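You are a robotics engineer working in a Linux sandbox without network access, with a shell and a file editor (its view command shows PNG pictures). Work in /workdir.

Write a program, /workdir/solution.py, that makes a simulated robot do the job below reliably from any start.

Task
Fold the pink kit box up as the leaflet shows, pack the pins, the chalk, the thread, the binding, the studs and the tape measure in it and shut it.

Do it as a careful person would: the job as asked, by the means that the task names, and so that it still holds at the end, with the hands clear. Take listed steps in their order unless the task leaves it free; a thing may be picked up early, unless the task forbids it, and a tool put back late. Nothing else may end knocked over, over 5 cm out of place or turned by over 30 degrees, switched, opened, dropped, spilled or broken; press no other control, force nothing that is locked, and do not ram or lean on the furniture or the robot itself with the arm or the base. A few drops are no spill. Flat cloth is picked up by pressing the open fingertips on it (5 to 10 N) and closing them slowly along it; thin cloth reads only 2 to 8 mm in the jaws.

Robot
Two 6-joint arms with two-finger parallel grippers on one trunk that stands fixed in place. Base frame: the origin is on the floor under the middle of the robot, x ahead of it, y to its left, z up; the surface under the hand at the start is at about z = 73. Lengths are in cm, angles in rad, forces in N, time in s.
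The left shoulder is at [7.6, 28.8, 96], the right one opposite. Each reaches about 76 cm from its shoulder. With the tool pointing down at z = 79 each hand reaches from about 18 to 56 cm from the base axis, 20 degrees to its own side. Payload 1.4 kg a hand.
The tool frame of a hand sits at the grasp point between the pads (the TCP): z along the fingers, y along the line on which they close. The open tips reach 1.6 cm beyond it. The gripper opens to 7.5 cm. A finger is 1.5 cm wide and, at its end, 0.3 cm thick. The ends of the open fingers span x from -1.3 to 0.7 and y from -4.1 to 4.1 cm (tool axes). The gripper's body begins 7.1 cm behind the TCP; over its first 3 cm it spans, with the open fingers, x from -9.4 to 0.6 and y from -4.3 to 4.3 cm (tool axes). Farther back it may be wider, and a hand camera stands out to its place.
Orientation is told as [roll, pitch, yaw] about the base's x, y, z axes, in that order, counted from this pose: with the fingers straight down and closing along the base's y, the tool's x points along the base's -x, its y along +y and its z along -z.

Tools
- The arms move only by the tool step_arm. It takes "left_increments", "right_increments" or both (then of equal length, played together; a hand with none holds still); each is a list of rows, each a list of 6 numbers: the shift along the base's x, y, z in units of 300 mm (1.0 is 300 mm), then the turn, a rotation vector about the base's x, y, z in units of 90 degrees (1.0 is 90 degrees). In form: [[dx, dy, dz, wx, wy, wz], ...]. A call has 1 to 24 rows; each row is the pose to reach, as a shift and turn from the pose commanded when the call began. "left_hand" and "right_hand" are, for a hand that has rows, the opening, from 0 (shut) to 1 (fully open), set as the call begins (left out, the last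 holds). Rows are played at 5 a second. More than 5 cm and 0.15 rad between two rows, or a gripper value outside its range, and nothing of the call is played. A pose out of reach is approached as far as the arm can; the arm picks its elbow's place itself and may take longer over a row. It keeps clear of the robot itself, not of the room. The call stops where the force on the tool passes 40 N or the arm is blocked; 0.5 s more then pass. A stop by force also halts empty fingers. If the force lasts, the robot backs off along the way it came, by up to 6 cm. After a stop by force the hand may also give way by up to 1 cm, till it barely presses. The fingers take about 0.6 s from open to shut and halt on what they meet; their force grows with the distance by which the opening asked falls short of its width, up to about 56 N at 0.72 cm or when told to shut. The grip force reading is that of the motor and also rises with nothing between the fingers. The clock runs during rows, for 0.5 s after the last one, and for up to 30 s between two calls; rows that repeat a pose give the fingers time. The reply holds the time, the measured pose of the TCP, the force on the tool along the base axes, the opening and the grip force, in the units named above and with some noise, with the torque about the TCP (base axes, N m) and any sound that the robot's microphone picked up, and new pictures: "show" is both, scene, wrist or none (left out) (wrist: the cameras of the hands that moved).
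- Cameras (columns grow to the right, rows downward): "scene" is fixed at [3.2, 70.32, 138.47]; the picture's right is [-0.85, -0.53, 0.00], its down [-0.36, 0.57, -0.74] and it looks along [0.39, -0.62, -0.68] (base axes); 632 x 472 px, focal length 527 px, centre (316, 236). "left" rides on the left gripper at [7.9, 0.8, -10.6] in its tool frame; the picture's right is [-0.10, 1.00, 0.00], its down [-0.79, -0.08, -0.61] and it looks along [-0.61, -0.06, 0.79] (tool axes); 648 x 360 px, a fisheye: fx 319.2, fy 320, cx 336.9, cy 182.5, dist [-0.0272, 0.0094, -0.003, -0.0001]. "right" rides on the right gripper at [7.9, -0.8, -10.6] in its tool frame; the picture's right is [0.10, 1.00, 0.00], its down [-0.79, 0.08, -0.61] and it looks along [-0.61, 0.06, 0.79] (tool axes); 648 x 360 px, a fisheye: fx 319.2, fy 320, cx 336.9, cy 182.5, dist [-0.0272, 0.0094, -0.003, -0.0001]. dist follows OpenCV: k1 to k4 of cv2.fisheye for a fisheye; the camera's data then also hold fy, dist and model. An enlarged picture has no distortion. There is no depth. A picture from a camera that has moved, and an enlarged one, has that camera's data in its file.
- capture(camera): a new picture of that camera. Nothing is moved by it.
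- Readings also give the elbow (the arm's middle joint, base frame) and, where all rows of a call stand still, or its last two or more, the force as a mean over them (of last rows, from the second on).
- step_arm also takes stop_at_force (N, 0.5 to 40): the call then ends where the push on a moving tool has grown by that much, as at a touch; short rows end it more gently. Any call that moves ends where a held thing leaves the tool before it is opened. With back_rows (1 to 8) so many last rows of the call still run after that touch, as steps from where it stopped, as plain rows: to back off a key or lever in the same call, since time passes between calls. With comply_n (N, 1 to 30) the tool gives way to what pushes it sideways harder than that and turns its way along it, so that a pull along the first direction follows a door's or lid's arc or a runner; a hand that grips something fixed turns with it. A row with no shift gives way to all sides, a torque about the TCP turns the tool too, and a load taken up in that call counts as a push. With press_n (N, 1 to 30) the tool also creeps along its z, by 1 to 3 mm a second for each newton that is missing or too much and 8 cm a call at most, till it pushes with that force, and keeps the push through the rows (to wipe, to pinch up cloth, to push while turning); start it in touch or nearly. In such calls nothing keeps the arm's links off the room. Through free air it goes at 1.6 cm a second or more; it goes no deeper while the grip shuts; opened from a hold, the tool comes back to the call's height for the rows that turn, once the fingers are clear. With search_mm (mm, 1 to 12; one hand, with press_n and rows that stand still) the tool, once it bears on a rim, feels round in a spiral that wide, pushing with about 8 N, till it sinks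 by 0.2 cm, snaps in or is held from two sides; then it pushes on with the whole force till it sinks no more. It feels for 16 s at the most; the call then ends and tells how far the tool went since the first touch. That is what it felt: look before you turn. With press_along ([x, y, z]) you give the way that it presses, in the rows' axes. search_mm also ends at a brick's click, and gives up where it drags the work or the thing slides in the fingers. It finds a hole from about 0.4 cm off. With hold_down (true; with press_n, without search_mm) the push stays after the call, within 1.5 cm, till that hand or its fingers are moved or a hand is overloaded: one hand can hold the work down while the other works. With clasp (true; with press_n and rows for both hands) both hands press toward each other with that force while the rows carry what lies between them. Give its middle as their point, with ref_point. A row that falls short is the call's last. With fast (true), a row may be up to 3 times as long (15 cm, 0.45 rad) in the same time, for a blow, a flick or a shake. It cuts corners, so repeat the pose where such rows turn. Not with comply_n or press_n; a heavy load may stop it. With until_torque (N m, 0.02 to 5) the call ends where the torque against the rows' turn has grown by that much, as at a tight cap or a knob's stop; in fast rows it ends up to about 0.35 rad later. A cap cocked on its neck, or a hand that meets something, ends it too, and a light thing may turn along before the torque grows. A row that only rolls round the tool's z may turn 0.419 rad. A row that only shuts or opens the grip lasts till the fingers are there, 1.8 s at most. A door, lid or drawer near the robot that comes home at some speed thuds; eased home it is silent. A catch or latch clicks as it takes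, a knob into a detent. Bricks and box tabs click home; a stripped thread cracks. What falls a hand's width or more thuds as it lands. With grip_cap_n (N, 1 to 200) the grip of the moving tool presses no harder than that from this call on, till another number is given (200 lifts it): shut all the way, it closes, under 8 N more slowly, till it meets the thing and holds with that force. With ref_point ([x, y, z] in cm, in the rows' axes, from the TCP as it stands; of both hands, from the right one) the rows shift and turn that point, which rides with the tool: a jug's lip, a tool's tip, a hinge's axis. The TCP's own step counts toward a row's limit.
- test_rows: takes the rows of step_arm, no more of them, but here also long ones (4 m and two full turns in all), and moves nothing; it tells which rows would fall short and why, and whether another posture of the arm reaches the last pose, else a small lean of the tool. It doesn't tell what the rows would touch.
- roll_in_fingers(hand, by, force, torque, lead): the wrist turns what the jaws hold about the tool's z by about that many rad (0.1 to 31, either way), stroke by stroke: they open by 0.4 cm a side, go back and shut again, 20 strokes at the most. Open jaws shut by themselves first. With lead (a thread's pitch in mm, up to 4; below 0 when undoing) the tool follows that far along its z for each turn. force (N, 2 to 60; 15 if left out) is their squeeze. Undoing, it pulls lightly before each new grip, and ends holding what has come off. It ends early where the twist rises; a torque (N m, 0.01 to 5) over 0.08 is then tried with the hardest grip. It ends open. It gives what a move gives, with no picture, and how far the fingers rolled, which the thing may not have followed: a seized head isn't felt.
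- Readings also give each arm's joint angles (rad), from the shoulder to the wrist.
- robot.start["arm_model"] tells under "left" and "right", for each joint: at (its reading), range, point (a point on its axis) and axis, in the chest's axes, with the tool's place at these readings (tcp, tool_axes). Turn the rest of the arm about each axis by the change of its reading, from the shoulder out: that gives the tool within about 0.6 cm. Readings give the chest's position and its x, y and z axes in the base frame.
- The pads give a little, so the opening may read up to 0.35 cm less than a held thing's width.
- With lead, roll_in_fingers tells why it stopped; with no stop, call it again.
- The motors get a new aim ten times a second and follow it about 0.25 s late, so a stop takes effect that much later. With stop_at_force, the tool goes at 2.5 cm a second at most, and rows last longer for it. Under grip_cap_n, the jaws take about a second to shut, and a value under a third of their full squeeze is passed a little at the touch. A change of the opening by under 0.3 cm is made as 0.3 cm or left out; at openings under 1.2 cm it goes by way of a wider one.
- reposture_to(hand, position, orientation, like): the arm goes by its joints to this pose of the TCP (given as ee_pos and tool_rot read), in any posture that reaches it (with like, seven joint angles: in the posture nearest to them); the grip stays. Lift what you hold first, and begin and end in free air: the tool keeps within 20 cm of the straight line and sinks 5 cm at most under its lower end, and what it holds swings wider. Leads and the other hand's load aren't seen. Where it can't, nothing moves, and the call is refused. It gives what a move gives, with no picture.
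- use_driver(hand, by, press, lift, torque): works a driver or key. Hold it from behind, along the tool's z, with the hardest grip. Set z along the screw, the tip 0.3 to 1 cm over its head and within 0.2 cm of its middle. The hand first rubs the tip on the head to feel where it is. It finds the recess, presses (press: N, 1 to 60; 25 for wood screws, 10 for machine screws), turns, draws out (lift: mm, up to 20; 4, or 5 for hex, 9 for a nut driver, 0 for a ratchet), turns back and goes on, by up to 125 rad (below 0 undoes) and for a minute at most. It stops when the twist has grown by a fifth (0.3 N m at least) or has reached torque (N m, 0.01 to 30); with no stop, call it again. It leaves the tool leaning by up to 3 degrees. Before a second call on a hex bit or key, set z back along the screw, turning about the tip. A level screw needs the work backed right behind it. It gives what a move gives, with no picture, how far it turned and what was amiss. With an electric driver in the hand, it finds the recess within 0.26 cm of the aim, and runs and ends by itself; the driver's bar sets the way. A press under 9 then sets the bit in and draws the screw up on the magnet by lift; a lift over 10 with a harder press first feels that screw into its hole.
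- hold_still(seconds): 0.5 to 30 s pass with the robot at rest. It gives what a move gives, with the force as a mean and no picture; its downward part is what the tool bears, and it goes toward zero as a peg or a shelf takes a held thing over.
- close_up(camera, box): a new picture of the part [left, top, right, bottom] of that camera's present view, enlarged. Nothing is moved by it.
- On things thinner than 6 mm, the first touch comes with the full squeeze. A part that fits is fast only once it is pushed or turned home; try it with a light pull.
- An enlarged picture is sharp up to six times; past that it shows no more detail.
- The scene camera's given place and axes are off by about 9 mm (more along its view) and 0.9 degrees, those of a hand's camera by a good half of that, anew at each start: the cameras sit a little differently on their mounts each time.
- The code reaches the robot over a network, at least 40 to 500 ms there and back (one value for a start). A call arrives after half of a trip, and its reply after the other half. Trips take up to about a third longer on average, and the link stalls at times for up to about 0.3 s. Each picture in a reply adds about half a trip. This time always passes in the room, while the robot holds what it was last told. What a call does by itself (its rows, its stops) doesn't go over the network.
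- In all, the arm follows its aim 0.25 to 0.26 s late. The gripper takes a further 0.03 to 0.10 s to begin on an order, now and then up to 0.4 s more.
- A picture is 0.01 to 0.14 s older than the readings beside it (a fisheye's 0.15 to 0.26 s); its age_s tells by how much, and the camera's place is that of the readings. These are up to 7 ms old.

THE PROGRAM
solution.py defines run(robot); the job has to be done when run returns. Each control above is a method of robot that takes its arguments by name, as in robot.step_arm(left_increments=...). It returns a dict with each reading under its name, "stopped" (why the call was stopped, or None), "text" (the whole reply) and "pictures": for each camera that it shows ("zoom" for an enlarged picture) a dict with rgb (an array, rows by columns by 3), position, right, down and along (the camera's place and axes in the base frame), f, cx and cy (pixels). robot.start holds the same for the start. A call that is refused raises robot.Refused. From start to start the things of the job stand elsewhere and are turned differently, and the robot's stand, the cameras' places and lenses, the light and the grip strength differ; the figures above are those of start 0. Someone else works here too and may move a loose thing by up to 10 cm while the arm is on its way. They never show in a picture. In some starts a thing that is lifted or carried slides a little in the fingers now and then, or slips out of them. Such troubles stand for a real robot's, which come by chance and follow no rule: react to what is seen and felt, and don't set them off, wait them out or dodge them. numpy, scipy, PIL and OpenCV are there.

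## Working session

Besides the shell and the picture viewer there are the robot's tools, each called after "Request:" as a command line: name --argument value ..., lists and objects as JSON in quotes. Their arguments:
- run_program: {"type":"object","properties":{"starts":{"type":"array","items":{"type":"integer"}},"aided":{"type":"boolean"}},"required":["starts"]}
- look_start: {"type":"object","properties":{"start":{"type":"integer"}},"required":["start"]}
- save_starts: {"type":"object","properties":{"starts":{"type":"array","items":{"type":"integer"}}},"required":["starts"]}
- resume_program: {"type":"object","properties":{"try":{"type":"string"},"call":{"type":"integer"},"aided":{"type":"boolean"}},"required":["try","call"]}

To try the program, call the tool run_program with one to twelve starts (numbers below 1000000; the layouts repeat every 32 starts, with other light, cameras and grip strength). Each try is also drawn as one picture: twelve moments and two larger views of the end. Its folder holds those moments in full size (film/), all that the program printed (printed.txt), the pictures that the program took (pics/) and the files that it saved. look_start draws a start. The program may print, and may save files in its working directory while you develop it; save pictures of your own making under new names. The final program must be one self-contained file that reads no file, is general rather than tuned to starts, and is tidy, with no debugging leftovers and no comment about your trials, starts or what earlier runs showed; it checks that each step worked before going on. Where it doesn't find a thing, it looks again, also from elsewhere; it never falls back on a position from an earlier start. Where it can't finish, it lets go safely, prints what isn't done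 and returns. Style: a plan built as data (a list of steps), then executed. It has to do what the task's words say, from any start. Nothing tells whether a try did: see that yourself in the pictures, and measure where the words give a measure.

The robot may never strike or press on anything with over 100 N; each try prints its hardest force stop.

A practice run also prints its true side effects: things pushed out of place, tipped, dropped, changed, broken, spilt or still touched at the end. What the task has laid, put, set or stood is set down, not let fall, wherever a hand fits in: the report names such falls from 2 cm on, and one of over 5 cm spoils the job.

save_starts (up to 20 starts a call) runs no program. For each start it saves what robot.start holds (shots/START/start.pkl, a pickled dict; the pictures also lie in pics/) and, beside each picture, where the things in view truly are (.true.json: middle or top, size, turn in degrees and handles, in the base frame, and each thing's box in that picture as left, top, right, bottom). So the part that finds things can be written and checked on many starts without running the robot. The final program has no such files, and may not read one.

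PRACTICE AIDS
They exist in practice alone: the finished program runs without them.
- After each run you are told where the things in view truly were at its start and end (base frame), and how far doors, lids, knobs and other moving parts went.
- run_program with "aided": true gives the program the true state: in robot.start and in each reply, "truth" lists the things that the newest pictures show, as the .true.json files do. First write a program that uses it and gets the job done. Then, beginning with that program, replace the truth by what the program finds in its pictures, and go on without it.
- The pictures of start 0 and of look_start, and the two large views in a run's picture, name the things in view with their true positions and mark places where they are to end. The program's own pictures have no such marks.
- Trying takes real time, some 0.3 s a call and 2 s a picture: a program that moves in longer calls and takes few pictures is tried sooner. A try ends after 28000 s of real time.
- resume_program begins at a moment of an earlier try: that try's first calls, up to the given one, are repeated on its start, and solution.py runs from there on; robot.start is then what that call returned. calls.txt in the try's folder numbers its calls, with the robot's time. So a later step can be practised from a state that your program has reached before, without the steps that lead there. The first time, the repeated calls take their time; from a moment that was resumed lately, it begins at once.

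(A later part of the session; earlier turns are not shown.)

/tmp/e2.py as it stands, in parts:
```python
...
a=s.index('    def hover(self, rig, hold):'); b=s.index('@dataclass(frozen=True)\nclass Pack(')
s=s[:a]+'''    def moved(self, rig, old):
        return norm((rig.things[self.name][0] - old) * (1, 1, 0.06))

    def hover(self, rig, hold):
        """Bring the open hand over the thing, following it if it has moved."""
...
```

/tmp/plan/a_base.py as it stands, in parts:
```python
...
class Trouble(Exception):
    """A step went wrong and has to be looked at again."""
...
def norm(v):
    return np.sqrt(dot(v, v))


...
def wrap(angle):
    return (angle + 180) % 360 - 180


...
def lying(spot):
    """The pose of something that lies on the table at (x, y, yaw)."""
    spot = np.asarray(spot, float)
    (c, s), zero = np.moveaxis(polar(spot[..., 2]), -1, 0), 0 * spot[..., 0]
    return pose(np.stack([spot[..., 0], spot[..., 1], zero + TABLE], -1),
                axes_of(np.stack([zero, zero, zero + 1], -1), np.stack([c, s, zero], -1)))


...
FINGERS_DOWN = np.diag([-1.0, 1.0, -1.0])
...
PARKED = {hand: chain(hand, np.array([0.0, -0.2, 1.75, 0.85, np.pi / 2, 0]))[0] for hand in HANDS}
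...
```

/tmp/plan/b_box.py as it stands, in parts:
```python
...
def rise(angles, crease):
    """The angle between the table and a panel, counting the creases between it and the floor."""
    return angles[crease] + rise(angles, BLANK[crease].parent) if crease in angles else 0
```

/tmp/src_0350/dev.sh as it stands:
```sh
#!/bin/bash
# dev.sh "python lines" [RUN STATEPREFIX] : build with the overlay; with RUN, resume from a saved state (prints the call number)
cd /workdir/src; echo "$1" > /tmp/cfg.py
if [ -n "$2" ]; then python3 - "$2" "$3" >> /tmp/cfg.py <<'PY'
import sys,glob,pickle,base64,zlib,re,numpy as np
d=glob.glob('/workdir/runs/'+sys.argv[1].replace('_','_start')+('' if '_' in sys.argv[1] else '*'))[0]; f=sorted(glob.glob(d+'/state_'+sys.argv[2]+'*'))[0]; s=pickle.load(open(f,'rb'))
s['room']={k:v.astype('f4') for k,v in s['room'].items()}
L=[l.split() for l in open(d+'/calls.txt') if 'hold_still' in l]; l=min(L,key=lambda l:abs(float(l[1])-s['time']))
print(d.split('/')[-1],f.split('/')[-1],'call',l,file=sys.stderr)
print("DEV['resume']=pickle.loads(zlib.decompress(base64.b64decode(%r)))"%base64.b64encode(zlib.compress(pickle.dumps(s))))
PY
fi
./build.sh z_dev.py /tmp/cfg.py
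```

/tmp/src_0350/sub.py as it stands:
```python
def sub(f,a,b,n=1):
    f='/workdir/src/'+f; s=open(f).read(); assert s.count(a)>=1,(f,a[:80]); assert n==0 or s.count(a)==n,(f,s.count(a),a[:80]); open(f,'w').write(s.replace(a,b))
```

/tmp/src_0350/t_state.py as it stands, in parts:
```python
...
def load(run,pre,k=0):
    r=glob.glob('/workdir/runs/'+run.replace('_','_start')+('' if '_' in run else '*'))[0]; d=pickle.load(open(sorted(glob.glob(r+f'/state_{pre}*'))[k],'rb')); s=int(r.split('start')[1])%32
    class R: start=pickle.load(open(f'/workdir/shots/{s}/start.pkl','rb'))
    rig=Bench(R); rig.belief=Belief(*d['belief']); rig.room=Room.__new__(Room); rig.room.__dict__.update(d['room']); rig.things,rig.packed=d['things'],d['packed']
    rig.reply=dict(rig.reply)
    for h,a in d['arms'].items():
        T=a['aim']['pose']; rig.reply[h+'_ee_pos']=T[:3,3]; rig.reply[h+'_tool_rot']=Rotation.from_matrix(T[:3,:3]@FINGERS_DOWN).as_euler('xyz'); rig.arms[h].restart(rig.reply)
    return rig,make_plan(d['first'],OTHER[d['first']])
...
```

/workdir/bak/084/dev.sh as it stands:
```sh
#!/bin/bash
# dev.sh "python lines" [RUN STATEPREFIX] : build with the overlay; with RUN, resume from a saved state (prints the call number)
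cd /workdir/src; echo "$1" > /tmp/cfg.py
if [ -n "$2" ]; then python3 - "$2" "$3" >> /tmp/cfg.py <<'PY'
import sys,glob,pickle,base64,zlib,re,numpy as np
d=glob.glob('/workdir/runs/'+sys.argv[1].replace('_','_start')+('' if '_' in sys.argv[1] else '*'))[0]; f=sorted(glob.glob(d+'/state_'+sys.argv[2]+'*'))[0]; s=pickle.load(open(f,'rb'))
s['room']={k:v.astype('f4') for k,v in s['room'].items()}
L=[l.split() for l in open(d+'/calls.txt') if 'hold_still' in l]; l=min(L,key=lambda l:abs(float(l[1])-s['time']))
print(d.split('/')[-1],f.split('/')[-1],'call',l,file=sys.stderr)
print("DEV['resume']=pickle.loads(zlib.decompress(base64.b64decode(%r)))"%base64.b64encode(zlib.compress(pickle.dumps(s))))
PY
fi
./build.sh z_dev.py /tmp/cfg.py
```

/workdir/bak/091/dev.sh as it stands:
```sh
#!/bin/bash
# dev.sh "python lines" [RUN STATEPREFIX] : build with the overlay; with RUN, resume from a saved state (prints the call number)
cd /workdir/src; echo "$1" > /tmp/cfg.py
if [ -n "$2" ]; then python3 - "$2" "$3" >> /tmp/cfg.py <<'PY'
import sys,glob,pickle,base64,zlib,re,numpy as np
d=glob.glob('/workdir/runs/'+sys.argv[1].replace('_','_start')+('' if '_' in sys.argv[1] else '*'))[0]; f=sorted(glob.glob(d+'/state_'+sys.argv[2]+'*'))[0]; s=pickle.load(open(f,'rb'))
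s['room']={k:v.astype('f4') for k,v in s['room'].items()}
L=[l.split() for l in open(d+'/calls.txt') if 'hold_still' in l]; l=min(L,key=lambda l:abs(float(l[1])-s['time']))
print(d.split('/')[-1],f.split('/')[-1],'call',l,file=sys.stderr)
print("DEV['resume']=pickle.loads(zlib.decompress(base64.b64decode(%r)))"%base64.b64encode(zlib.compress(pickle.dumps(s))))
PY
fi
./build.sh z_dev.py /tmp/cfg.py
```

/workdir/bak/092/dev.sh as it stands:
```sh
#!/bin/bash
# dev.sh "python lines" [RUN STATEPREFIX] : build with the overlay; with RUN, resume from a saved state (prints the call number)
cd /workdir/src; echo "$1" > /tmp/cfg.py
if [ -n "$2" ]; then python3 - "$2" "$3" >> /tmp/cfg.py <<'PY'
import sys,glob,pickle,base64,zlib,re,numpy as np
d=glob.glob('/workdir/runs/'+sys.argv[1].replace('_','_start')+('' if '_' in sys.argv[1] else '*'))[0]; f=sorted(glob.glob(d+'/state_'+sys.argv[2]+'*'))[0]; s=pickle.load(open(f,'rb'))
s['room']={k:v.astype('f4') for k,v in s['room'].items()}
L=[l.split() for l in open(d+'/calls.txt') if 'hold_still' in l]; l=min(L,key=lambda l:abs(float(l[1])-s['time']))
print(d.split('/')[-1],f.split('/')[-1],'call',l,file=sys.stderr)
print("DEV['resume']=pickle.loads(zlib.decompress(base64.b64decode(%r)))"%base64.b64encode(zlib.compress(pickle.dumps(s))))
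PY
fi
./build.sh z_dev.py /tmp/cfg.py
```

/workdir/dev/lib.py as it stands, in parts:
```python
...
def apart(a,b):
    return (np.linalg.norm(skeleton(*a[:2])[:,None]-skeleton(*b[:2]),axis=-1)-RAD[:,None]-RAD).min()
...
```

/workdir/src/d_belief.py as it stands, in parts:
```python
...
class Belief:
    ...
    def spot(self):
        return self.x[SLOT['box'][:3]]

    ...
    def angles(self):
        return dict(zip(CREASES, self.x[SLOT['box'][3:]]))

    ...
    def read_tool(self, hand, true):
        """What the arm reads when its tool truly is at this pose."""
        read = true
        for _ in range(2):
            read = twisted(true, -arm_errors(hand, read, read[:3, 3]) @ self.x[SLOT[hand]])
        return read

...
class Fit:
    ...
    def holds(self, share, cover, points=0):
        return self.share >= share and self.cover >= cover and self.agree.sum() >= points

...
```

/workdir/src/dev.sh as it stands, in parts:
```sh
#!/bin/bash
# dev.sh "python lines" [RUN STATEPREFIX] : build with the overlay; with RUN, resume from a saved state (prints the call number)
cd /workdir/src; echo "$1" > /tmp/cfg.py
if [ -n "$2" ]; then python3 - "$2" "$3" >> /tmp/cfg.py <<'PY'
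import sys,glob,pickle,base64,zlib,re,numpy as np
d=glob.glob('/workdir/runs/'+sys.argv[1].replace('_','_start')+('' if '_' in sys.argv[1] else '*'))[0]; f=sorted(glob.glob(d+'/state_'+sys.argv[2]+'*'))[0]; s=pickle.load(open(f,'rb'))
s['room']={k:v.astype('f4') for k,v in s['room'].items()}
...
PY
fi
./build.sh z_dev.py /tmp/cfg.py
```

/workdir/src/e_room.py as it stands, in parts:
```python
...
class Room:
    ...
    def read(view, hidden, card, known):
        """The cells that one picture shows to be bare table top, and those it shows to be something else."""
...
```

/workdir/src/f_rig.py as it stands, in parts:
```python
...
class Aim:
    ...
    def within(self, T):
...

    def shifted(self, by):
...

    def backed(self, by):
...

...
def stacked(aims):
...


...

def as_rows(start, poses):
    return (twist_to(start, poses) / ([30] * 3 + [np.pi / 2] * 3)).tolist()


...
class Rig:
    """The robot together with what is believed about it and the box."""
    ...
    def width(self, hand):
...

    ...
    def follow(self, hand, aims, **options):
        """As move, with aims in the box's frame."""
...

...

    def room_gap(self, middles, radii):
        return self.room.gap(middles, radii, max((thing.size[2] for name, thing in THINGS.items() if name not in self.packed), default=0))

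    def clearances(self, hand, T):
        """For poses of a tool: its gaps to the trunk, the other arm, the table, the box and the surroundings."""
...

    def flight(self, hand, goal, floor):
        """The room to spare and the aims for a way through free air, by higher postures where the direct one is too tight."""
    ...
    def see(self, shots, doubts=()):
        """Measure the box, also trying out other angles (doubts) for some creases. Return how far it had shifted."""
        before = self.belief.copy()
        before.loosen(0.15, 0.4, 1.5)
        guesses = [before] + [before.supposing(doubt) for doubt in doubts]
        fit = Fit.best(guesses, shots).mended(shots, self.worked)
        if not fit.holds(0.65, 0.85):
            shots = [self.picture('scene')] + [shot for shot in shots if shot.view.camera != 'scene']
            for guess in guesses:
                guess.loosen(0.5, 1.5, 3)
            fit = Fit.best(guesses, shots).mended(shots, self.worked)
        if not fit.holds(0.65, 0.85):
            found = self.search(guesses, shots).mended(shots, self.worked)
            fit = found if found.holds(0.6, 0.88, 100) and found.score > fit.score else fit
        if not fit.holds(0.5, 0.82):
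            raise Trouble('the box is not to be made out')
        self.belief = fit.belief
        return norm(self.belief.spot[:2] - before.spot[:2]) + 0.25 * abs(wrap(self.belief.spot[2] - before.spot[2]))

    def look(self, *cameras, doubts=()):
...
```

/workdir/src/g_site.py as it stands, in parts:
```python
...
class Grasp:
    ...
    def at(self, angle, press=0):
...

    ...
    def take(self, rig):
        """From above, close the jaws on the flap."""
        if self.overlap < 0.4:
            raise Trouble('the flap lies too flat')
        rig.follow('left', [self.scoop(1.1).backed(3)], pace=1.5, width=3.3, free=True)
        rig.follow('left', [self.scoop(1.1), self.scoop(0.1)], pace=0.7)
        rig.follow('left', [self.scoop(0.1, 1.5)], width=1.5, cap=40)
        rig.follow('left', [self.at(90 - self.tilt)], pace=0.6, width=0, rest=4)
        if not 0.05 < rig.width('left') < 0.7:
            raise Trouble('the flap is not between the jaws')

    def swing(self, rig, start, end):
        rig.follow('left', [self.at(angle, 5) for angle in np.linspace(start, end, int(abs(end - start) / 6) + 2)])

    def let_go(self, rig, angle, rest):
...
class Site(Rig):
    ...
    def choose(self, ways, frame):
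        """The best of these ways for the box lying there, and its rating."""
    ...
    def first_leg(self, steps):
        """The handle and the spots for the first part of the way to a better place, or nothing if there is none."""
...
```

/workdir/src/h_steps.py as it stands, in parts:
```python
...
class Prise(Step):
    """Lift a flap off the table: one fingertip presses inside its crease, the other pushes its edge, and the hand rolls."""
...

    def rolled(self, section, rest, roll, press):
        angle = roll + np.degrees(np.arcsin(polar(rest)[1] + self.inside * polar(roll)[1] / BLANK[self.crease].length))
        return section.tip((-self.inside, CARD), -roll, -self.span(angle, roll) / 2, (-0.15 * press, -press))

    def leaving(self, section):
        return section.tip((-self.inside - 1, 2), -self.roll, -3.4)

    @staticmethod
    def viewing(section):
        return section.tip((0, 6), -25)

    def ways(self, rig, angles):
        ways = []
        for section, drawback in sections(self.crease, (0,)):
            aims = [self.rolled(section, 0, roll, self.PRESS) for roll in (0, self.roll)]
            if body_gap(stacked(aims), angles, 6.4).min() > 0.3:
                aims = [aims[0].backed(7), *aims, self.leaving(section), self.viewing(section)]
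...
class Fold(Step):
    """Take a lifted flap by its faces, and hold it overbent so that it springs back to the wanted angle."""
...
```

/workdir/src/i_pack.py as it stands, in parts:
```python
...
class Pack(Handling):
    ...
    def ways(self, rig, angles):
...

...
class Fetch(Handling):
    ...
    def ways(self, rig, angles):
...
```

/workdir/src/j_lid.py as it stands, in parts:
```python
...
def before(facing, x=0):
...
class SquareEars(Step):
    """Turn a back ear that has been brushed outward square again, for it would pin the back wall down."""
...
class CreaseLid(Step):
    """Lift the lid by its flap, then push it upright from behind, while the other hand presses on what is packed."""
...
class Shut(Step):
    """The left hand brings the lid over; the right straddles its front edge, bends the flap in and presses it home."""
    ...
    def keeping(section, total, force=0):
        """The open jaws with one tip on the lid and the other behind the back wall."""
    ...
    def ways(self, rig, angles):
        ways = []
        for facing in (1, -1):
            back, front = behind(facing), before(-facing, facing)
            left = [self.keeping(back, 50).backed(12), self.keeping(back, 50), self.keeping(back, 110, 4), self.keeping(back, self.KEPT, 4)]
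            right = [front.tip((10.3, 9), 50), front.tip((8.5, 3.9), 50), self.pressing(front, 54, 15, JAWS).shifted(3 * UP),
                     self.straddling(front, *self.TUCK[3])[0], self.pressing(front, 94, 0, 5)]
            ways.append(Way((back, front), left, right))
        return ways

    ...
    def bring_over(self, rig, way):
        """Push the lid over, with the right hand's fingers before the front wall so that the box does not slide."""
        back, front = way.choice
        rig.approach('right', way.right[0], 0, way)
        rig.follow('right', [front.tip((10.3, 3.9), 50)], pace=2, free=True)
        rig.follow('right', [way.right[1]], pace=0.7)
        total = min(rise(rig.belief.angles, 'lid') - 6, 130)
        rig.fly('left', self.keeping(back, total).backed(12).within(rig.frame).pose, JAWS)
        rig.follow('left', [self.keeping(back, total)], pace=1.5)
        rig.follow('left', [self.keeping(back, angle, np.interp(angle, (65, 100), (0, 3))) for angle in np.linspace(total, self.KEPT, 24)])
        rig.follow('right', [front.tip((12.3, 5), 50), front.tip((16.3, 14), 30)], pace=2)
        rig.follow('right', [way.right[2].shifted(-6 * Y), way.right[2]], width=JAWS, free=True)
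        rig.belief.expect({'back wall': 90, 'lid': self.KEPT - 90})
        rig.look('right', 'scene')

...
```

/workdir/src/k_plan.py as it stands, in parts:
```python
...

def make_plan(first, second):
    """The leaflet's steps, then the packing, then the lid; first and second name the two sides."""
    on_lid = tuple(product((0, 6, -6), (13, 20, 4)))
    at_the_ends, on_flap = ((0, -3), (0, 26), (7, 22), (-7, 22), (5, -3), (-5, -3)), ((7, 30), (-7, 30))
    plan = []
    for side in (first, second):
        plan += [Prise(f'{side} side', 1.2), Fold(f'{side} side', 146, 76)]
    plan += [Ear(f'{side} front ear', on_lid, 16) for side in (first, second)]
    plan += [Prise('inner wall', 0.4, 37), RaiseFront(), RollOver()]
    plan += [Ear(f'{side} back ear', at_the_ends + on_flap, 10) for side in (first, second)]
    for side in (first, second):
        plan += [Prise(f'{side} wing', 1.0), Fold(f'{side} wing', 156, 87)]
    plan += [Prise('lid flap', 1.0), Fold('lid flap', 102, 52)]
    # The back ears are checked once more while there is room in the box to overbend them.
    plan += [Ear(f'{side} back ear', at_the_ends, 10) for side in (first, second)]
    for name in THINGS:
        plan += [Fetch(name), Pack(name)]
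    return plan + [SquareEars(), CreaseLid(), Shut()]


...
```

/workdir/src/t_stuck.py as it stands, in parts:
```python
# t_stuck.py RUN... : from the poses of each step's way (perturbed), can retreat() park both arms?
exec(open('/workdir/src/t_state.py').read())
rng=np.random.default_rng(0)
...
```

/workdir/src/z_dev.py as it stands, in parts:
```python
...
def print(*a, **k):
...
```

```bash
cd /workdir; cat > /tmp/e1.py <<'E'
import sys; sys.path.insert(0,'src')
from sub import sub
sub('g_site.py',"""        rig.follow('left', [self.at(90 - self.tilt)], pace=0.6, width=0, rest=4)
        if not 0.05 < rig.width('left') < 0.7:
            raise Trouble('the flap is not between the jaws')

    def swing(self, rig, start, end):
        rig.follow('left', [self.at(angle, 5) for angle in np.linspace(start, end, int(abs(end - start) / 6) + 2)])
""","""        rig.follow('left', [self.at(90 - self.tilt)], pace=0.6, width=0, rest=4)
        rig.feel_card('the flap is not between the jaws')

    def swing(self, rig, start, end):
        rig.follow('left', [self.at(angle, 5) for angle in np.linspace(start, end, int(abs(end - start) / 6) + 2)])
        rig.feel_card('the flap has slipped out')
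""")
sub('f_rig.py',"""    def room_gap(self, middles""","""    def feel_card(self, complaint):
        \"\"\"Make sure that the left hand's shut jaws have one sheet of card between them.\"\"\"
        if not 0.05 < self.width('left') < 0.7:
            raise Trouble(complaint)

    def room_gap(self, middles""")
sub('h_steps.py',"""        if not 0.05 < rig.width('left') < 0.7:
            raise Trouble('the ear is not between the jaws')
        swing(angles[self.crease], to)
""","""        rig.feel_card('the ear is not between the jaws')
        swing(angles[self.crease], to)
        rig.feel_card('the ear has slipped out')
""")
sub('f_rig.py',"""            fit = found if found.holds(0.6, 0.88, 100) and found.score > fit.score else fit
""","""            wanted = 0.6 if apart(found.belief.spot, before.spot) < 16 else 0.72
            fit = found if found.holds(wanted, 0.88, 100) and found.score > fit.score else fit
""")
sub('f_rig.py',"""        return norm(self.belief.spot[:2] - before.spot[:2]) + 0.25 * abs(wrap(self.belief.spot[2] - before.spot[2]))
""","""        return apart(self.belief.spot, before.spot)
""")
sub('f_rig.py',"""def as_rows(start, poses):""","""def apart(a, b):
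    \"\"\"About how far the box's corners move between two spots.\"\"\"
    return norm(a[:2] - b[:2]) + 0.25 * abs(wrap(a[2] - b[2]))


def as_rows(start, poses):""")
sub('j_lid.py',"""    @staticmethod
    def on_lid(""","""    def entering(self, section, total):
        return self.keeping(section, total).backed(4).shifted(3 * Y)

    @staticmethod
    def on_lid(""")
sub('j_lid.py',"left = [self.keeping(back, 50).backed(12), ","left = [self.entering(back, 50), ")
sub('j_lid.py',"self.keeping(back, total).backed(12).within","self.entering(back, total).within")
sub('k_plan.py',"""def make_plan(first, second):""","""def lid_steps(sides, slack):
    \"\"\"The steps that stand the lid's wings and flap up, with a slack on the angles that will do.\"\"\"
    plan = []
    for side in sides:
        plan += [Prise(f'{side} wing', 1.0), Fold(f'{side} wing', 156, 87 - slack)]
    return plan + [Prise('lid flap', 1.0), Fold('lid flap', 102, 52 - slack)]


def make_plan(first, second):""")
sub('k_plan.py',"""    for side in (first, second):
        plan += [Prise(f'{side} wing', 1.0), Fold(f'{side} wing', 156, 87)]
    plan += [Prise('lid flap', 1.0), Fold('lid flap', 102, 52)]
    # The back""","""    plan += lid_steps((first, second), 0)
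    # The back""")
sub('k_plan.py',"""    return plan + [SquareEars(), CreaseLid(), Shut()]""","""    # What has to fit into the tray is checked once more while the lid still lies flat.
    return plan + lid_steps((first, second), 8) + [SquareEars(), CreaseLid(), Shut()]""")
E
python3 /tmp/e1.py; cat src/i_pack.py
```

```text
# ---------------------------------------------------------------- packing

CARRY = 6.2
CANTS = 0, 4, -4, 7, -7, 10, -10, 13, -13


@dataclass(frozen=True)
class Hold:
    """A hand's jaws across a thing's narrow side, or turned from that; pitched about the line they close on, canted across it."""
    hand: str
    pitch: float = 0
    turn: float = 0
    cant: float = 0

    @property
    def clearance(self):
        """How high above what the thing lies on the lowest point of the open fingers is to be."""
        return 0.35 - 0.025 * abs(self.cant)

    def around(self, spot, foot):
        level = axes_of(-UP, np.array([*polar(spot[2] + self.turn), 0]))
        axes = level @ rot(X, self.cant) @ rot(Y, self.pitch)
        tip = np.array([*spot[:2], foot + self.clearance + 0.0105 * abs(self.pitch) + 0.058 * abs(self.cant)])
        return Aim(pose(tip + polar(self.pitch) @ (0.35, 0.8) * level[:, 0] - TIP * axes[:, 2], axes))


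@dataclass(frozen=True)
class Load:
    """A thing in a hand: the aim at which it was picked up, and the opening at which the jaws hold it."""
    name: str
    hand: str
    pick: Aim
    width: float

    def check(self, rig):
        if rig.width(self.hand) < self.width - 1:
            rig.load = None
            rig.hunt(self.name)
            raise Trouble(f'the {self.name} slipped out')

    def plumb(self, rig, height):
        """The aim straight above or below the hand, so much higher than where the thing was picked up."""
        here = Aim(rig.tool(self.hand))
        return here.shifted((self.pick.pose[2, 3] + height - here.pose[2, 3]) * UP)

    def bring(self, rig, put):
        """Lift the thing and carry it to above an aim."""
        rig.move(self.hand, [self.plumb(rig, CARRY)], pace=2)
        self.check(rig)
        rig.fly(self.hand, put.shifted(CARRY * UP).pose, floor=3)
        self.check(rig)

    def set_down(self, rig, put):
        rig.move(self.hand, [put.shifted(2.2 * UP)], pace=1.5, free=True)
        rig.move(self.hand, [put], pace=0.6)
        self.check(rig)
        rig.grip(self.hand, self.width + 1)
        rig.load = None
        rig.move(self.hand, [put.shifted(CARRY * UP)], pace=2, rest=2)

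    def put_back(self, rig):
        """Set the thing down where it was picked up, or failing that right below the hand."""
        for _ in range(2):
            with suppress(Trouble):
                self.bring(rig, self.pick)
                self.set_down(rig, self.pick)
            if not rig.load:
                return
        self.set_down(rig, self.plumb(rig, 0))


@dataclass(frozen=True)
class Handling(Step):
    """What is common to the steps that pick a thing up and set it down."""
    name: str
    tries = 8

    def span(self, hold):
        return THINGS[self.name].size[hold.turn % 180 == 0]

    def pick(self, rig, hold):
        spot, foot = rig.things[self.name]
        return hold.around(spot, TABLE + foot)

    def finger_room(self, rig, hold):
        """The gap to the other things where the fingers go down beside this one."""
        half = self.span(hold) / 2
        faces = carried(lying(rig.things[self.name][0] + (0, 0, hold.turn)), list(product((-1.5, 0, 1.5), (half, -half), [0])))
        return min(THINGS[name].gap(spot, faces).min() for name, (spot, _) in rig.things.items() if name != self.name)

    def opening(self, rig, hold):
        return min(JAWS, self.span(hold) + np.clip(self.finger_room(rig, hold) - 0.3, 0.9, 2.6))

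    def pick_ease(self, rig, hold):
        """How well the hand reaches the thing, clear of the other things, the surroundings and the box."""
        hand, aim = hold.hand, self.pick(rig, hold)
        q = joints(hand, stacked([aim, aim.shifted(CARRY * UP)])) - rig.belief.x[SLOT[hand][:6]]
        ease = min(10 * joint_room(q).min(), rig.trunk_room(hand, q).min() - 0.8)
        if ease <= 0:
            return ease
        skin = gripper_skin(6.6)
        points = carried(aim.pose, skin[:, :3])
        lowest = (points[:, 2] - skin[:, 3]).min() - TABLE - rig.things[self.name][1] - 1.9
        tall = (lookup(rig.room.to_tall, balls(hand, aim.pose)) - BALLS[:, 3]).min() + 1
        card = (card_gap(rig.belief.frames(), points) - skin[:, 3]).min()
        return min(ease, 3 * lowest, tall, 3 * card, max(0.1, self.finger_room(rig, hold) - 0.7))

    def best_hold(self, rig, hand, pitch, turn_by):
        """The ease of the best hold at this pitch, and that hold."""
        holds = [Hold(hand, pitch, turn, cant) for turn, cant in product(range(0, 360, 30 if THINGS[self.name].round else turn_by), CANTS)]
        return max(((min(self.pick_ease(rig, hold), 1.5) * (1 - abs(hold.cant) / 20), hold) for hold in holds), key=lambda pair: pair[0])

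    def moved(self, rig, old):
        return norm((rig.things[self.name][0] - old) * (1, 1, 0.06))

    def hover(self, rig, hold):
        """Bring the open hand over the thing, following it if it has moved."""
        def go_over():
            rig.park(OTHER[hold.hand])
            rig.fly(hold.hand, self.pick(rig, hold).shifted(CARRY * UP).pose, self.opening(rig, hold), floor=3)

        for _ in range(3):
            go_over()
            old = rig.things[self.name][0]
            in_view = rig.locate(self.name, hold.hand)
            if self.pick_ease(rig, hold) <= self.least_ease:
                raise Trouble(f'the {self.name} lay elsewhere')
            if self.moved(rig, old) < 2:
                if not in_view:
                    go_over()
                return
        raise Trouble(f'the {self.name} does not lie still')

    def straddle(self, rig, hold):
        """Lower the open jaws round the thing, feel for what it lies on, and return the aim just above that."""
        hand = hold.hand
        for attempt in range(3):
            self.hover(rig, hold)
            pick, old = self.pick(rig, hold), rig.things[self.name][0]
            rig.move(hand, [pick.shifted(2.5 * UP)], pace=2, width=self.opening(rig, hold), free=True)
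            rig.move(hand, [pick.shifted(-1.3 * UP)], pace=0.8, rest=2)
            rise = (rig.tool(hand) - pick.pose)[2] @ (0, 0, TIP, 1) + hold.clearance
            rig.move(hand, [pick.shifted(rise * UP)], pace=1)
            in_view = rig.spot_thing(self.name, [rig.view(hand)], 0.45)
            if rise < 0.9 + 0.2 * attempt and self.moved(rig, old) < 1.2 + 0.3 * attempt and (in_view or attempt):
                return pick.shifted(rise * UP)
            rig.move(hand, [pick.shifted(CARRY * UP)], pace=2)
        raise Trouble(f'the fingers do not get down beside the {self.name}')

    def take(self, rig, hold):
        """Close the jaws on the thing, and return it as the hand's load."""
        hand, pick = hold.hand, self.straddle(rig, hold)
        rig.grip(hand, 0, cap=22, rest=6)
        width = rig.width(hand)
        if abs(width + 0.15 - self.span(hold)) > 0.8:
            rig.grip(hand, width + 1 if width > 1 else 0)
            rig.move(hand, [pick.shifted(CARRY * UP)], pace=2)
            raise Trouble(f'the jaws did not close on the {self.name}')
        rig.load = Load(self.name, hand, pick, width)
        return rig.load


@dataclass(frozen=True)
class Pack(Handling):
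    """Pick a thing up and set it down at its place in the box."""
    least_ease = 0.15

    def __str__(self):
        return f'packing the {self.name}'

    def done(self, rig):
        return self.name in rig.packed

    def each_way(self, rig, angles):
        for hand, pitch in product(HANDS[::-1], (0, 10, 20, -12, -24)):
            ease, hold = self.best_hold(rig, hand, pitch, 180)
            for yaw in (90, -90):
                put = Hold(hand, pitch).around((*THINGS[self.name].slot, yaw), CARD + 0.1)
                gap = body_gap(put.pose, angles, THINGS[self.name].size[1] + 0.9)
                if ease > 0.3 and gap > 0.1:
                    drawback = min(0.6, abs(pitch) / 100 + 0.3 * (1.5 - ease) + max(0, 0.6 - gap))
                    yield Way(hold, **{hand: [put.shifted(CARRY * UP), put]}, drawback=drawback)

    def ways(self, rig, angles):
        return list(self.each_way(rig, angles))

    def perform(self, rig, way):
        hand, slot = way.choice.hand, THINGS[self.name].slot
        put = getattr(way, hand)[-1]
        load = self.take(rig, way.choice)
        load.bring(rig, put.within(rig.frame))
        rig.look(hand)
        load.set_down(rig, put.within(rig.frame))
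        rig.things[self.name] = np.array([*carried(rig.frame, [(*slot, 0)])[0, :2], rig.belief.spot[2] + 90]), CARD
        rig.packed[self.name] = np.array([*slot, 90])
        rig.look(hand)
        rig.locate(self.name, hand, 0.6)


@dataclass(frozen=True)
class Fetch(Handling):
    """Move a thing to a handier place on the table, if no hold that reaches it would fit into the box."""
    least_ease = 0

    def __str__(self):
        return f'fetching the {self.name}'

    def done(self, rig):
        return self.name in rig.packed or any(Pack(self.name).each_way(rig, rig.belief.angles))

    def free_spots(self, rig):
        """Spots between where the board and the blank lay at first, and so surely on the table, clear of the other things."""
        places = PLANE[::4, ::4].reshape(-1, 3)
        others = [norm(places[:, :2] - spot[:2]) - 8 for name, (spot, _) in rig.things.items() if name != self.name]
        gap = np.min([lookup(rig.room.to_unproven, places) - 6, lookup(rig.room.to_board, places) - 5, *others], 0)
        return np.array([(*place[:2], yaw) for place in places[gap > 0] for yaw in range(-180, 180, 15)])

    def ways(self, rig, angles):
        spots, ways = self.free_spots(rig), []
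        away = norm(spots[:, :2] - rig.things[self.name][0][:2])

        def reach(hold):
            put = hold.around((0, 0, 0), 0.1).within(lying(spots))
            return np.minimum(rig.ease(hold.hand, put), rig.ease(hold.hand, put.shifted(CARRY * UP)))

        again = np.max([reach(Hold(hand, 0, turn)) for hand, turn in product(HANDS, (0, 180))], 0)
        for hand in HANDS:
            holds = (self.best_hold(rig, hand, pitch, 90) for pitch in (0, 10, 18, 24, -12, -24, -32, -38, -42, -45))
            ease, hold = max(holds, key=lambda pair: pair[0])
            open_spots = (np.minimum(again, reach(replace(hold, cant=0))) > 1) & (ease > 0)
            while open_spots.any():
                k = np.where(open_spots, away, np.inf).argmin()
                put = replace(hold, cant=0).around(spots[k], TABLE + 0.1)
                room = np.r_[np.c_[arm_balls(hand, put.pose), ARM_RADII], [(*spots[k, :2], TABLE, 7)]]
                ways.append(Way((hold, spots[k], put), drawback=(1.5 - ease) / 4 + away[k] / 300, card=fold(angles), room=room))
                open_spots &= norm(spots[:, :2] - spots[k, :2]) > 5
        return ways or [Way(None)]

    def perform(self, rig, way):
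        if not way.choice:
            rig.hunt(self.name)
            raise Trouble(f'the {self.name} seemed out of reach')
        hold, spot, put = way.choice
        load = self.take(rig, hold)
        load.bring(rig, put)
        load.set_down(rig, put)
        rig.things[self.name] = spot, 0
        rig.locate(self.name, hold.hand)
```

```bash
cd /workdir; cat >> src/z_dev.py <<'E'
_feel = Rig.feel_card
def dev_feel(self, complaint):
    print(round(self.reply['time']), self.width('left'), complaint, file=open('widths.txt', 'a')); _feel(self, complaint)
Rig.feel_card = dev_feel
E
cat > /tmp/c4.py <<'E'
exec(open('/workdir/src/t_state.py').read())
for run in ('120_154','120_155','120_157','117_145','120_162','120_147'):
    rig,plan=load(run,'33',-1)
    r,way=rig.choose(Shut().ways(rig,rig.belief.angles),rig.frame); back=way.choice[0]
    def put(h,T):
        T=rig.belief.read_tool(h,T); rig.reply[h+'_ee_pos']=T[:3,3]; rig.reply[h+'_tool_rot']=Rotation.from_matrix(T[:3,:3]@FINGERS_DOWN).as_euler('xyz')
    put('left',PARKED['left']); put('right',way.right[1].within(rig.frame).pose)
    total=rise(rig.belief.angles,'lid')-6
    out=[]
    for a in (Shut().keeping(back,total).backed(12),Shut().entering(back,total)):
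        s,p=rig.flight('left',a.within(rig.frame).pose,0); g=rig.clearances('left',stacked(p)).min(1); out+=[round(s,1),len(p),g.round(1)]
    print(run,rig.belief.spot.round(0),round(total),round(r,1),*out)
rig,plan=load('120_164','32',1)
leg=rig.first_leg(plan[-2:]); print(leg and leg[1]); 
if leg: print(rig.choose(CreaseLid().ways(rig,rig.belief.angles),lying(leg[1][-1]))[0])
print([str(s) for s in plan][29:])
E
python3 /tmp/c4.py
```

```text
120_154 [35. 14. 13.] 51 1.7 0.1 18 [ 8.3 26.2  8.4  3.2 16.4] 0.1 18 [ 3.3 25.   3.4  2.1 19.6]
120_155 [  37.    5. -357.] 50 1.4 1.9 13 [10.4 29.1  8.3  3.9 17.2] 1.4 28 [ 8.5 25.5  3.4  3.5 14.2]
120_157 [  36.    8. -353.] 51 1.4 0.9 13 [ 8.6 27.9  8.4  2.9 19.2] 0.6 27 [ 5.7 25.4  3.4  3.6 16.2]
117_145 [33.  6.  6.] 50 1.9 1.8 12 [ 6.4 29.1  8.3  3.8 19.3] 1.3 26 [ 3.3 25.5  3.4  3.4 17. ]
120_162 [31.  3. -1.] 51 2.0 2.5 12 [ 8.1 29.6  8.3  4.5  6.9] 0.1 13 [ 5.5 25.4  3.4  2.1  6.8]
120_147 [34. 12.  7.] 51 1.4 0.1 18 [ 9.1 27.8  8.3  3.8 18.2] 0.5 18 [ 4.7 25.5  3.4  2.5 21.5]
[[  34.7    15.62 -348.84]
 [  32.7    16.96 -350.84]
 [  30.7    17.62 -354.84]]
1.359140636743723
['fetching the tape measure', 'packing the tape measure', 'lifting the right wing', 'folding the right wing', 'lifting the left wing', 'folding the left wing', 'lifting the lid flap', 'folding the lid flap', 'squaring the back ears', 'raising the back wall', 'shutting the lid']
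```

```bash
cd /workdir; src/dev.sh "DEV.update()"; python3 -c "import ast;ast.parse(open('solution.py').read())"
```

```text
2789 ../solution.py
```

Request:
run_program --starts '[153,164,161,163,165,166,167,168,169,170,194,196]' --aided true

```text
start 153: the program ran to its end; ended at 1809 s after 670 calls; force stops 0; side effects: none; picture: runs/121_start153/film.png
truly, at the start (base frame, cm): pink kit box middle [48.5, 24.7, 73.1], turned 155.0 degrees; pins middle [53.0, -18.1, 74.8], turned -58.0 degrees; pink kit box inside top [48.5, 24.5, 73.3], turned 155.0 degrees; chalk middle [49.6, -30.8, 74.7], turned -68.0 degrees; thread middle [37.1, -26.6, 74.8], turned -54.0 degrees; binding middle [41.6, -35.1, 74.8], turned -65.0 degrees; studs middle [57.5, -26.6, 74.8], turned -62.0 degrees; tape measure middle [45.1, -22.5, 74.8], turned -62.0 degrees; pink kit box right lid wing middle [28.8, 10.8, 73.1], turned to 0.0 degrees (shut 90.0, open 0.0); small work board middle [47.3, -26.6, 73.4], turned -62.0 degrees; pink kit box lid flap middle [35.8, -2.7, 73.1], turned to 0.0 degrees (shut 90.0, open 0.0); pink kit box lid middle [39.9, 6.0, 73.1], turned to 0.0 degrees (shut 90.0, open 0.0); pink kit box right back ear middle [32.3, 20.6, 73.1], turned to 0.0 degrees (shut 90.0, open 0.0); pink kit box back wall middle [44.1, 15.1, 73.1], turned to -0.0 degrees (shut 90.0, open 0.0); pink kit box left lid wing middle [50.7, 0.6, 73.1], turned to 0.0 degrees (shut 90.0, open 0.0); pink kit box right side middle [36.7, 30.2, 73.1], turned to 0.0 degrees (shut 90.0, open 0.0)
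truly, at the end (base frame, cm): pink kit box middle [37.1, 5.5, 73.1], turned 4.0 degrees; small work board middle [47.3, -26.6, 73.4], turned -62.0 degrees; pink kit box back wall middle [36.5, 13.7, 75.6], turned to 87.5 degrees (shut 90.0, open 0.0); pink kit box left back ear middle [28.6, 12.7, 75.6], turned to 89.6 degrees (shut 90.0, open 0.0); pink kit box lid middle [37.0, 6.2, 77.8], turned to 93.8 degrees (shut 90.0, open 0.0); pink kit box right lid wing middle [47.1, 6.6, 75.9], turned to 92.5 degrees (shut 90.0, open 0.0); pink kit box right side middle [47.7, 6.2, 75.6], turned to 89.9 degrees (shut 90.0, open 0.0); pink kit box wall top middle [37.6, -2.4, 78.0], turned to 82.4 degrees (shut 90.0, open 0.0); pink kit box front wall middle [37.6, -2.7, 75.6], turned to 89.4 degrees (shut 90.0, open 0.0); pink kit box left lid wing middle [26.9, 5.2, 75.9], turned to 92.5 degrees (shut 90.0, open 0.0); pink kit box inner wall middle [37.6, -2.0, 75.7], turned to 96.7 degrees (shut 90.0, open 0.0); pink kit box lid flap middle [37.5, -1.5, 75.6], turned to 85.9 degrees (shut 90.0, open 0.0); pink kit box left side middle [26.4, 4.7, 75.6], turned to 89.5 degrees (shut 90.0, open 0.0)
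truly, parts that move: pink kit box right lid wing turns from 90 (shut) to 0 (open) degrees: 0 at the start, 0 to 155.9 on the way, 92.5 at the end; pink kit box lid flap turns from 90 (shut) to 0 (open) degrees: 0 at the start, 0 to 103.2 on the way, 85.9 at the end; pink kit box lid turns from 90 (shut) to 0 (open) degrees: 0 at the start, -0.1 to 93.8 on the way, 93.8 at the end; pink kit box right back ear turns from 90 (shut) to 0 (open) degrees: 0 at the start, -17.9 to 154.2 on the way, 89.4 at the end; pink kit box back wall turns from 90 (shut) to 0 (open) degrees: -0 at the start, -1.2 to 90.5 on the way, 87.5 at the end; pink kit box left lid wing turns from 90 (shut) to 0 (open) degrees: 0 at the start, 0 to 156.6 on the way, 92.5 at the end; pink kit box right side turns from 90 (shut) to 0 (open) degrees: 0 at the start, 0 to 143.8 on the way, 89.9 at the end; pink kit box right front ear turns from 90 (shut) to 0 (open) degrees: -0 at the start, -17.6 to 154.3 on the way, 89.6 at the end
The box is folded, packed and shut.
cpu 132

start 164: the program ran to its end; ended at 1916 s after 760 calls; force stops 1, the hardest at 40 N; side effects: none; picture: runs/121_start164/film.png
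truly, at the start (base frame, cm): pink kit box middle [30.0, 17.3, 73.1], turned -55.0 degrees; pins middle [43.3, -11.4, 74.8], turned 114.0 degrees; pink kit box inside top [30.1, 17.4, 73.3], turned -55.0 degrees; chalk middle [48.6, 0.7, 74.7], turned 104.0 degrees; thread middle [60.3, -5.3, 74.8], turned 118.0 degrees; binding middle [57.0, 3.8, 74.8], turned 107.0 degrees; studs middle [40.1, -2.3, 74.8], turned 110.0 degrees; tape measure middle [51.7, -8.1, 74.8], turned 110.0 degrees; pink kit box back wall middle [38.7, 23.3, 73.1], turned to -0.0 degrees (shut 90.0, open 0.0); pink kit box right side middle [37.4, 6.5, 73.1], turned to 0.0 degrees (shut 90.0, open 0.0); pink kit box right back ear middle [46.0, 12.5, 73.1], turned to 0.0 degrees (shut 90.0, open 0.0); pink kit box left side middle [22.6, 28.1, 73.1], turned to 0.0 degrees (shut 90.0, open 0.0); pink kit box left back ear middle [31.2, 34.0, 73.1], turned to 0.0 degrees (shut 90.0, open 0.0); pink kit box front wall middle [21.2, 11.3, 73.1], turned to -0.0 degrees (shut 90.0, open 0.0); pink kit box lid middle [47.0, 29.0, 73.1], turned to 0.0 degrees (shut 90.0, open 0.0); pink kit box right front ear middle [28.5, 0.4, 73.1], turned to -0.0 degrees (shut 90.0, open 0.0)
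truly, at the end (base frame, cm): pink kit box middle [32.1, 30.9, 73.1], turned 82.0 degrees; pins middle [43.3, -11.4, 74.8], turned 114.0 degrees; pink kit box inside top [31.9, 30.9, 73.3], turned 82.0 degrees; chalk middle [48.6, 0.7, 74.7], turned 104.0 degrees; thread middle [60.3, -5.3, 74.8], turned 118.0 degrees; binding middle [57.0, 3.8, 74.8], turned 107.0 degrees; studs middle [40.1, -2.3, 74.8], turned 110.0 degrees; tape measure middle [51.7, -8.1, 74.8], turned 110.0 degrees; pink kit box inner wall middle [44.4, 29.2, 79.5], turned to 25.7 degrees (shut 90.0, open 0.0); pink kit box wall top middle [43.5, 29.3, 77.0], turned to -1.3 degrees (shut 90.0, open 0.0); pink kit box front wall middle [41.7, 29.5, 75.0], turned to 48.8 degrees (shut 90.0, open 0.0); pink kit box left front ear middle [38.9, 22.0, 75.7], turned to 87.9 degrees (shut 90.0, open 0.0); pink kit box right front ear middle [40.9, 37.6, 75.8], turned to 89.8 degrees (shut 90.0, open 0.0); pink kit box left side middle [30.6, 20.2, 75.6], turned to 86.6 degrees (shut 90.0, open 0.0); pink kit box right side middle [33.5, 41.6, 75.6], turned to 86.0 degrees (shut 90.0, open 0.0); pink kit box left back ear middle [20.2, 21.2, 75.5], turned to -8.7 degrees (shut 90.0, open 0.0)
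truly, parts that move: pink kit box back wall turns from 90 (shut) to 0 (open) degrees: -0 at the start, -2.2 to 3.2 on the way, 0 at the end; pink kit box right side turns from 90 (shut) to 0 (open) degrees: 0 at the start, 0 to 143.7 on the way, 86 at the end; pink kit box right back ear turns from 90 (shut) to 0 (open) degrees: 0 at the start, -17.8 to 0.2 on the way, -6.3 at the end; pink kit box left side turns from 90 (shut) to 0 (open) degrees: 0 at the start, 0 to 144.9 on the way, 86.6 at the end; pink kit box left back ear turns from 90 (shut) to 0 (open) degrees: 0 at the start, -20.9 to 0.4 on the way, -8.7 at the end; pink kit box front wall turns from 90 (shut) to 0 (open) degrees: -0 at the start, -0.2 to 89.6 on the way, 48.8 at the end; pink kit box lid turns from 90 (shut) to 0 (open) degrees: 0 at the start, -0.2 to 2 on the way, -0 at the end; pink kit box right front ear turns from 90 (shut) to 0 (open) degrees: -0 at the start, -17.4 to 154.6 on the way, 89.8 at the end
While folding the right side: there is no place at which it can be done
While lifting the left side: stopped in row 9 (left hand): the force on the tool passed its limit at 40 N (the readings are from after the stop); the commanded pose is now the measured one
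While raising the front wall: the arms would meet
While raising the front wall: the arm fell short
While locking the inner wall: the arm fell short
While locking the inner wall: the arm fell short
While locking the inner wall: the arm fell short
While locking the inner wall: the arm fell short
While locking the inner wall: the arm fell short
While locking the inner wall: the arm fell short
Not done: locking the inner wall, turning in the right back ear, turning in the left back ear, lifting the right wing, folding the right wing, lifting the left wing, folding the left wing, lifting the lid flap, folding the lid flap, turning in the right back ear, turning in the left back ear, fetching the pins, packing the pins, fetching the chalk, packing the chalk, fetching the thread, packing the thread, fetching the binding, packing the binding, fetching the studs, packing the studs, fetching the tape measure, packing the tape measure, lifting the right wing, folding the right wing, lifting the left wing, folding the left wing, lifting the lid flap, folding the lid flap, squaring the back ears, raising the back wall, shutting the lid
cpu 254

start 161: the program ran to its end; ended at 1886 s after 731 calls; force stops 0; side effects: none; picture: runs/121_start161/film.png
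truly, at the start (base frame, cm): pink kit box middle [35.0, 8.4, 73.1], turned -21.0 degrees; pins middle [28.5, -37.2, 74.8], turned 121.0 degrees; pink kit box inside top [35.0, 8.6, 73.3], turned -21.0 degrees; chalk middle [32.2, -24.6, 74.7], turned 111.0 degrees; thread middle [44.6, -29.1, 74.8], turned 125.0 degrees; binding middle [40.2, -20.5, 74.8], turned 114.0 degrees; studs middle [24.2, -28.7, 74.8], turned 117.0 degrees; tape measure middle [36.4, -33.0, 74.8], turned 117.0 degrees; pink kit box front wall middle [31.2, -1.4, 73.1], turned to -0.0 degrees (shut 90.0, open 0.0); pink kit box wall top middle [30.2, -4.0, 73.1], turned to -0.0 degrees (shut 90.0, open 0.0); pink kit box inner wall middle [29.2, -6.5, 73.1], turned to -0.0 degrees (shut 90.0, open 0.0); pink kit box left front ear middle [18.9, 3.1, 73.1], turned to -0.0 degrees (shut 90.0, open 0.0); pink kit box left side middle [22.8, 13.1, 73.1], turned to 0.0 degrees (shut 90.0, open 0.0); pink kit box right front ear middle [43.3, -6.3, 73.1], turned to -0.0 degrees (shut 90.0, open 0.0); small work board middle [34.4, -28.9, 73.4], turned 117.0 degrees; pink kit box right side middle [47.2, 3.8, 73.1], turned to 0.0 degrees (shut 90.0, open 0.0)
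truly, at the end (base frame, cm): pink kit box middle [30.9, 12.7, 73.1], turned -1.0 degrees; pink kit box back wall middle [31.0, 21.0, 75.6], turned to 87.5 degrees (shut 90.0, open 0.0); small work board middle [34.4, -28.9, 73.4], turned 117.0 degrees; pink kit box lid middle [30.9, 13.4, 77.8], turned to 93.9 degrees (shut 90.0, open 0.0); pink kit box right lid wing middle [41.0, 13.0, 75.9], turned to 92.9 degrees (shut 90.0, open 0.0); pink kit box right side middle [41.5, 12.6, 75.6], turned to 90.0 degrees (shut 90.0, open 0.0); pink kit box left back ear middle [23.1, 20.7, 75.6], turned to 89.4 degrees (shut 90.0, open 0.0); pink kit box wall top middle [30.8, 4.9, 78.0], turned to 84.6 degrees (shut 90.0, open 0.0); pink kit box left lid wing middle [20.8, 13.3, 75.9], turned to 92.4 degrees (shut 90.0, open 0.0); pink kit box inner wall middle [30.8, 5.3, 75.7], turned to 94.5 degrees (shut 90.0, open 0.0); pink kit box left side middle [20.2, 12.9, 75.6], turned to 89.9 degrees (shut 90.0, open 0.0); pink kit box front wall middle [30.8, 4.5, 75.6], turned to 89.4 degrees (shut 90.0, open 0.0); pink kit box left front ear middle [23.1, 5.0, 75.6], turned to 89.6 degrees (shut 90.0, open 0.0)
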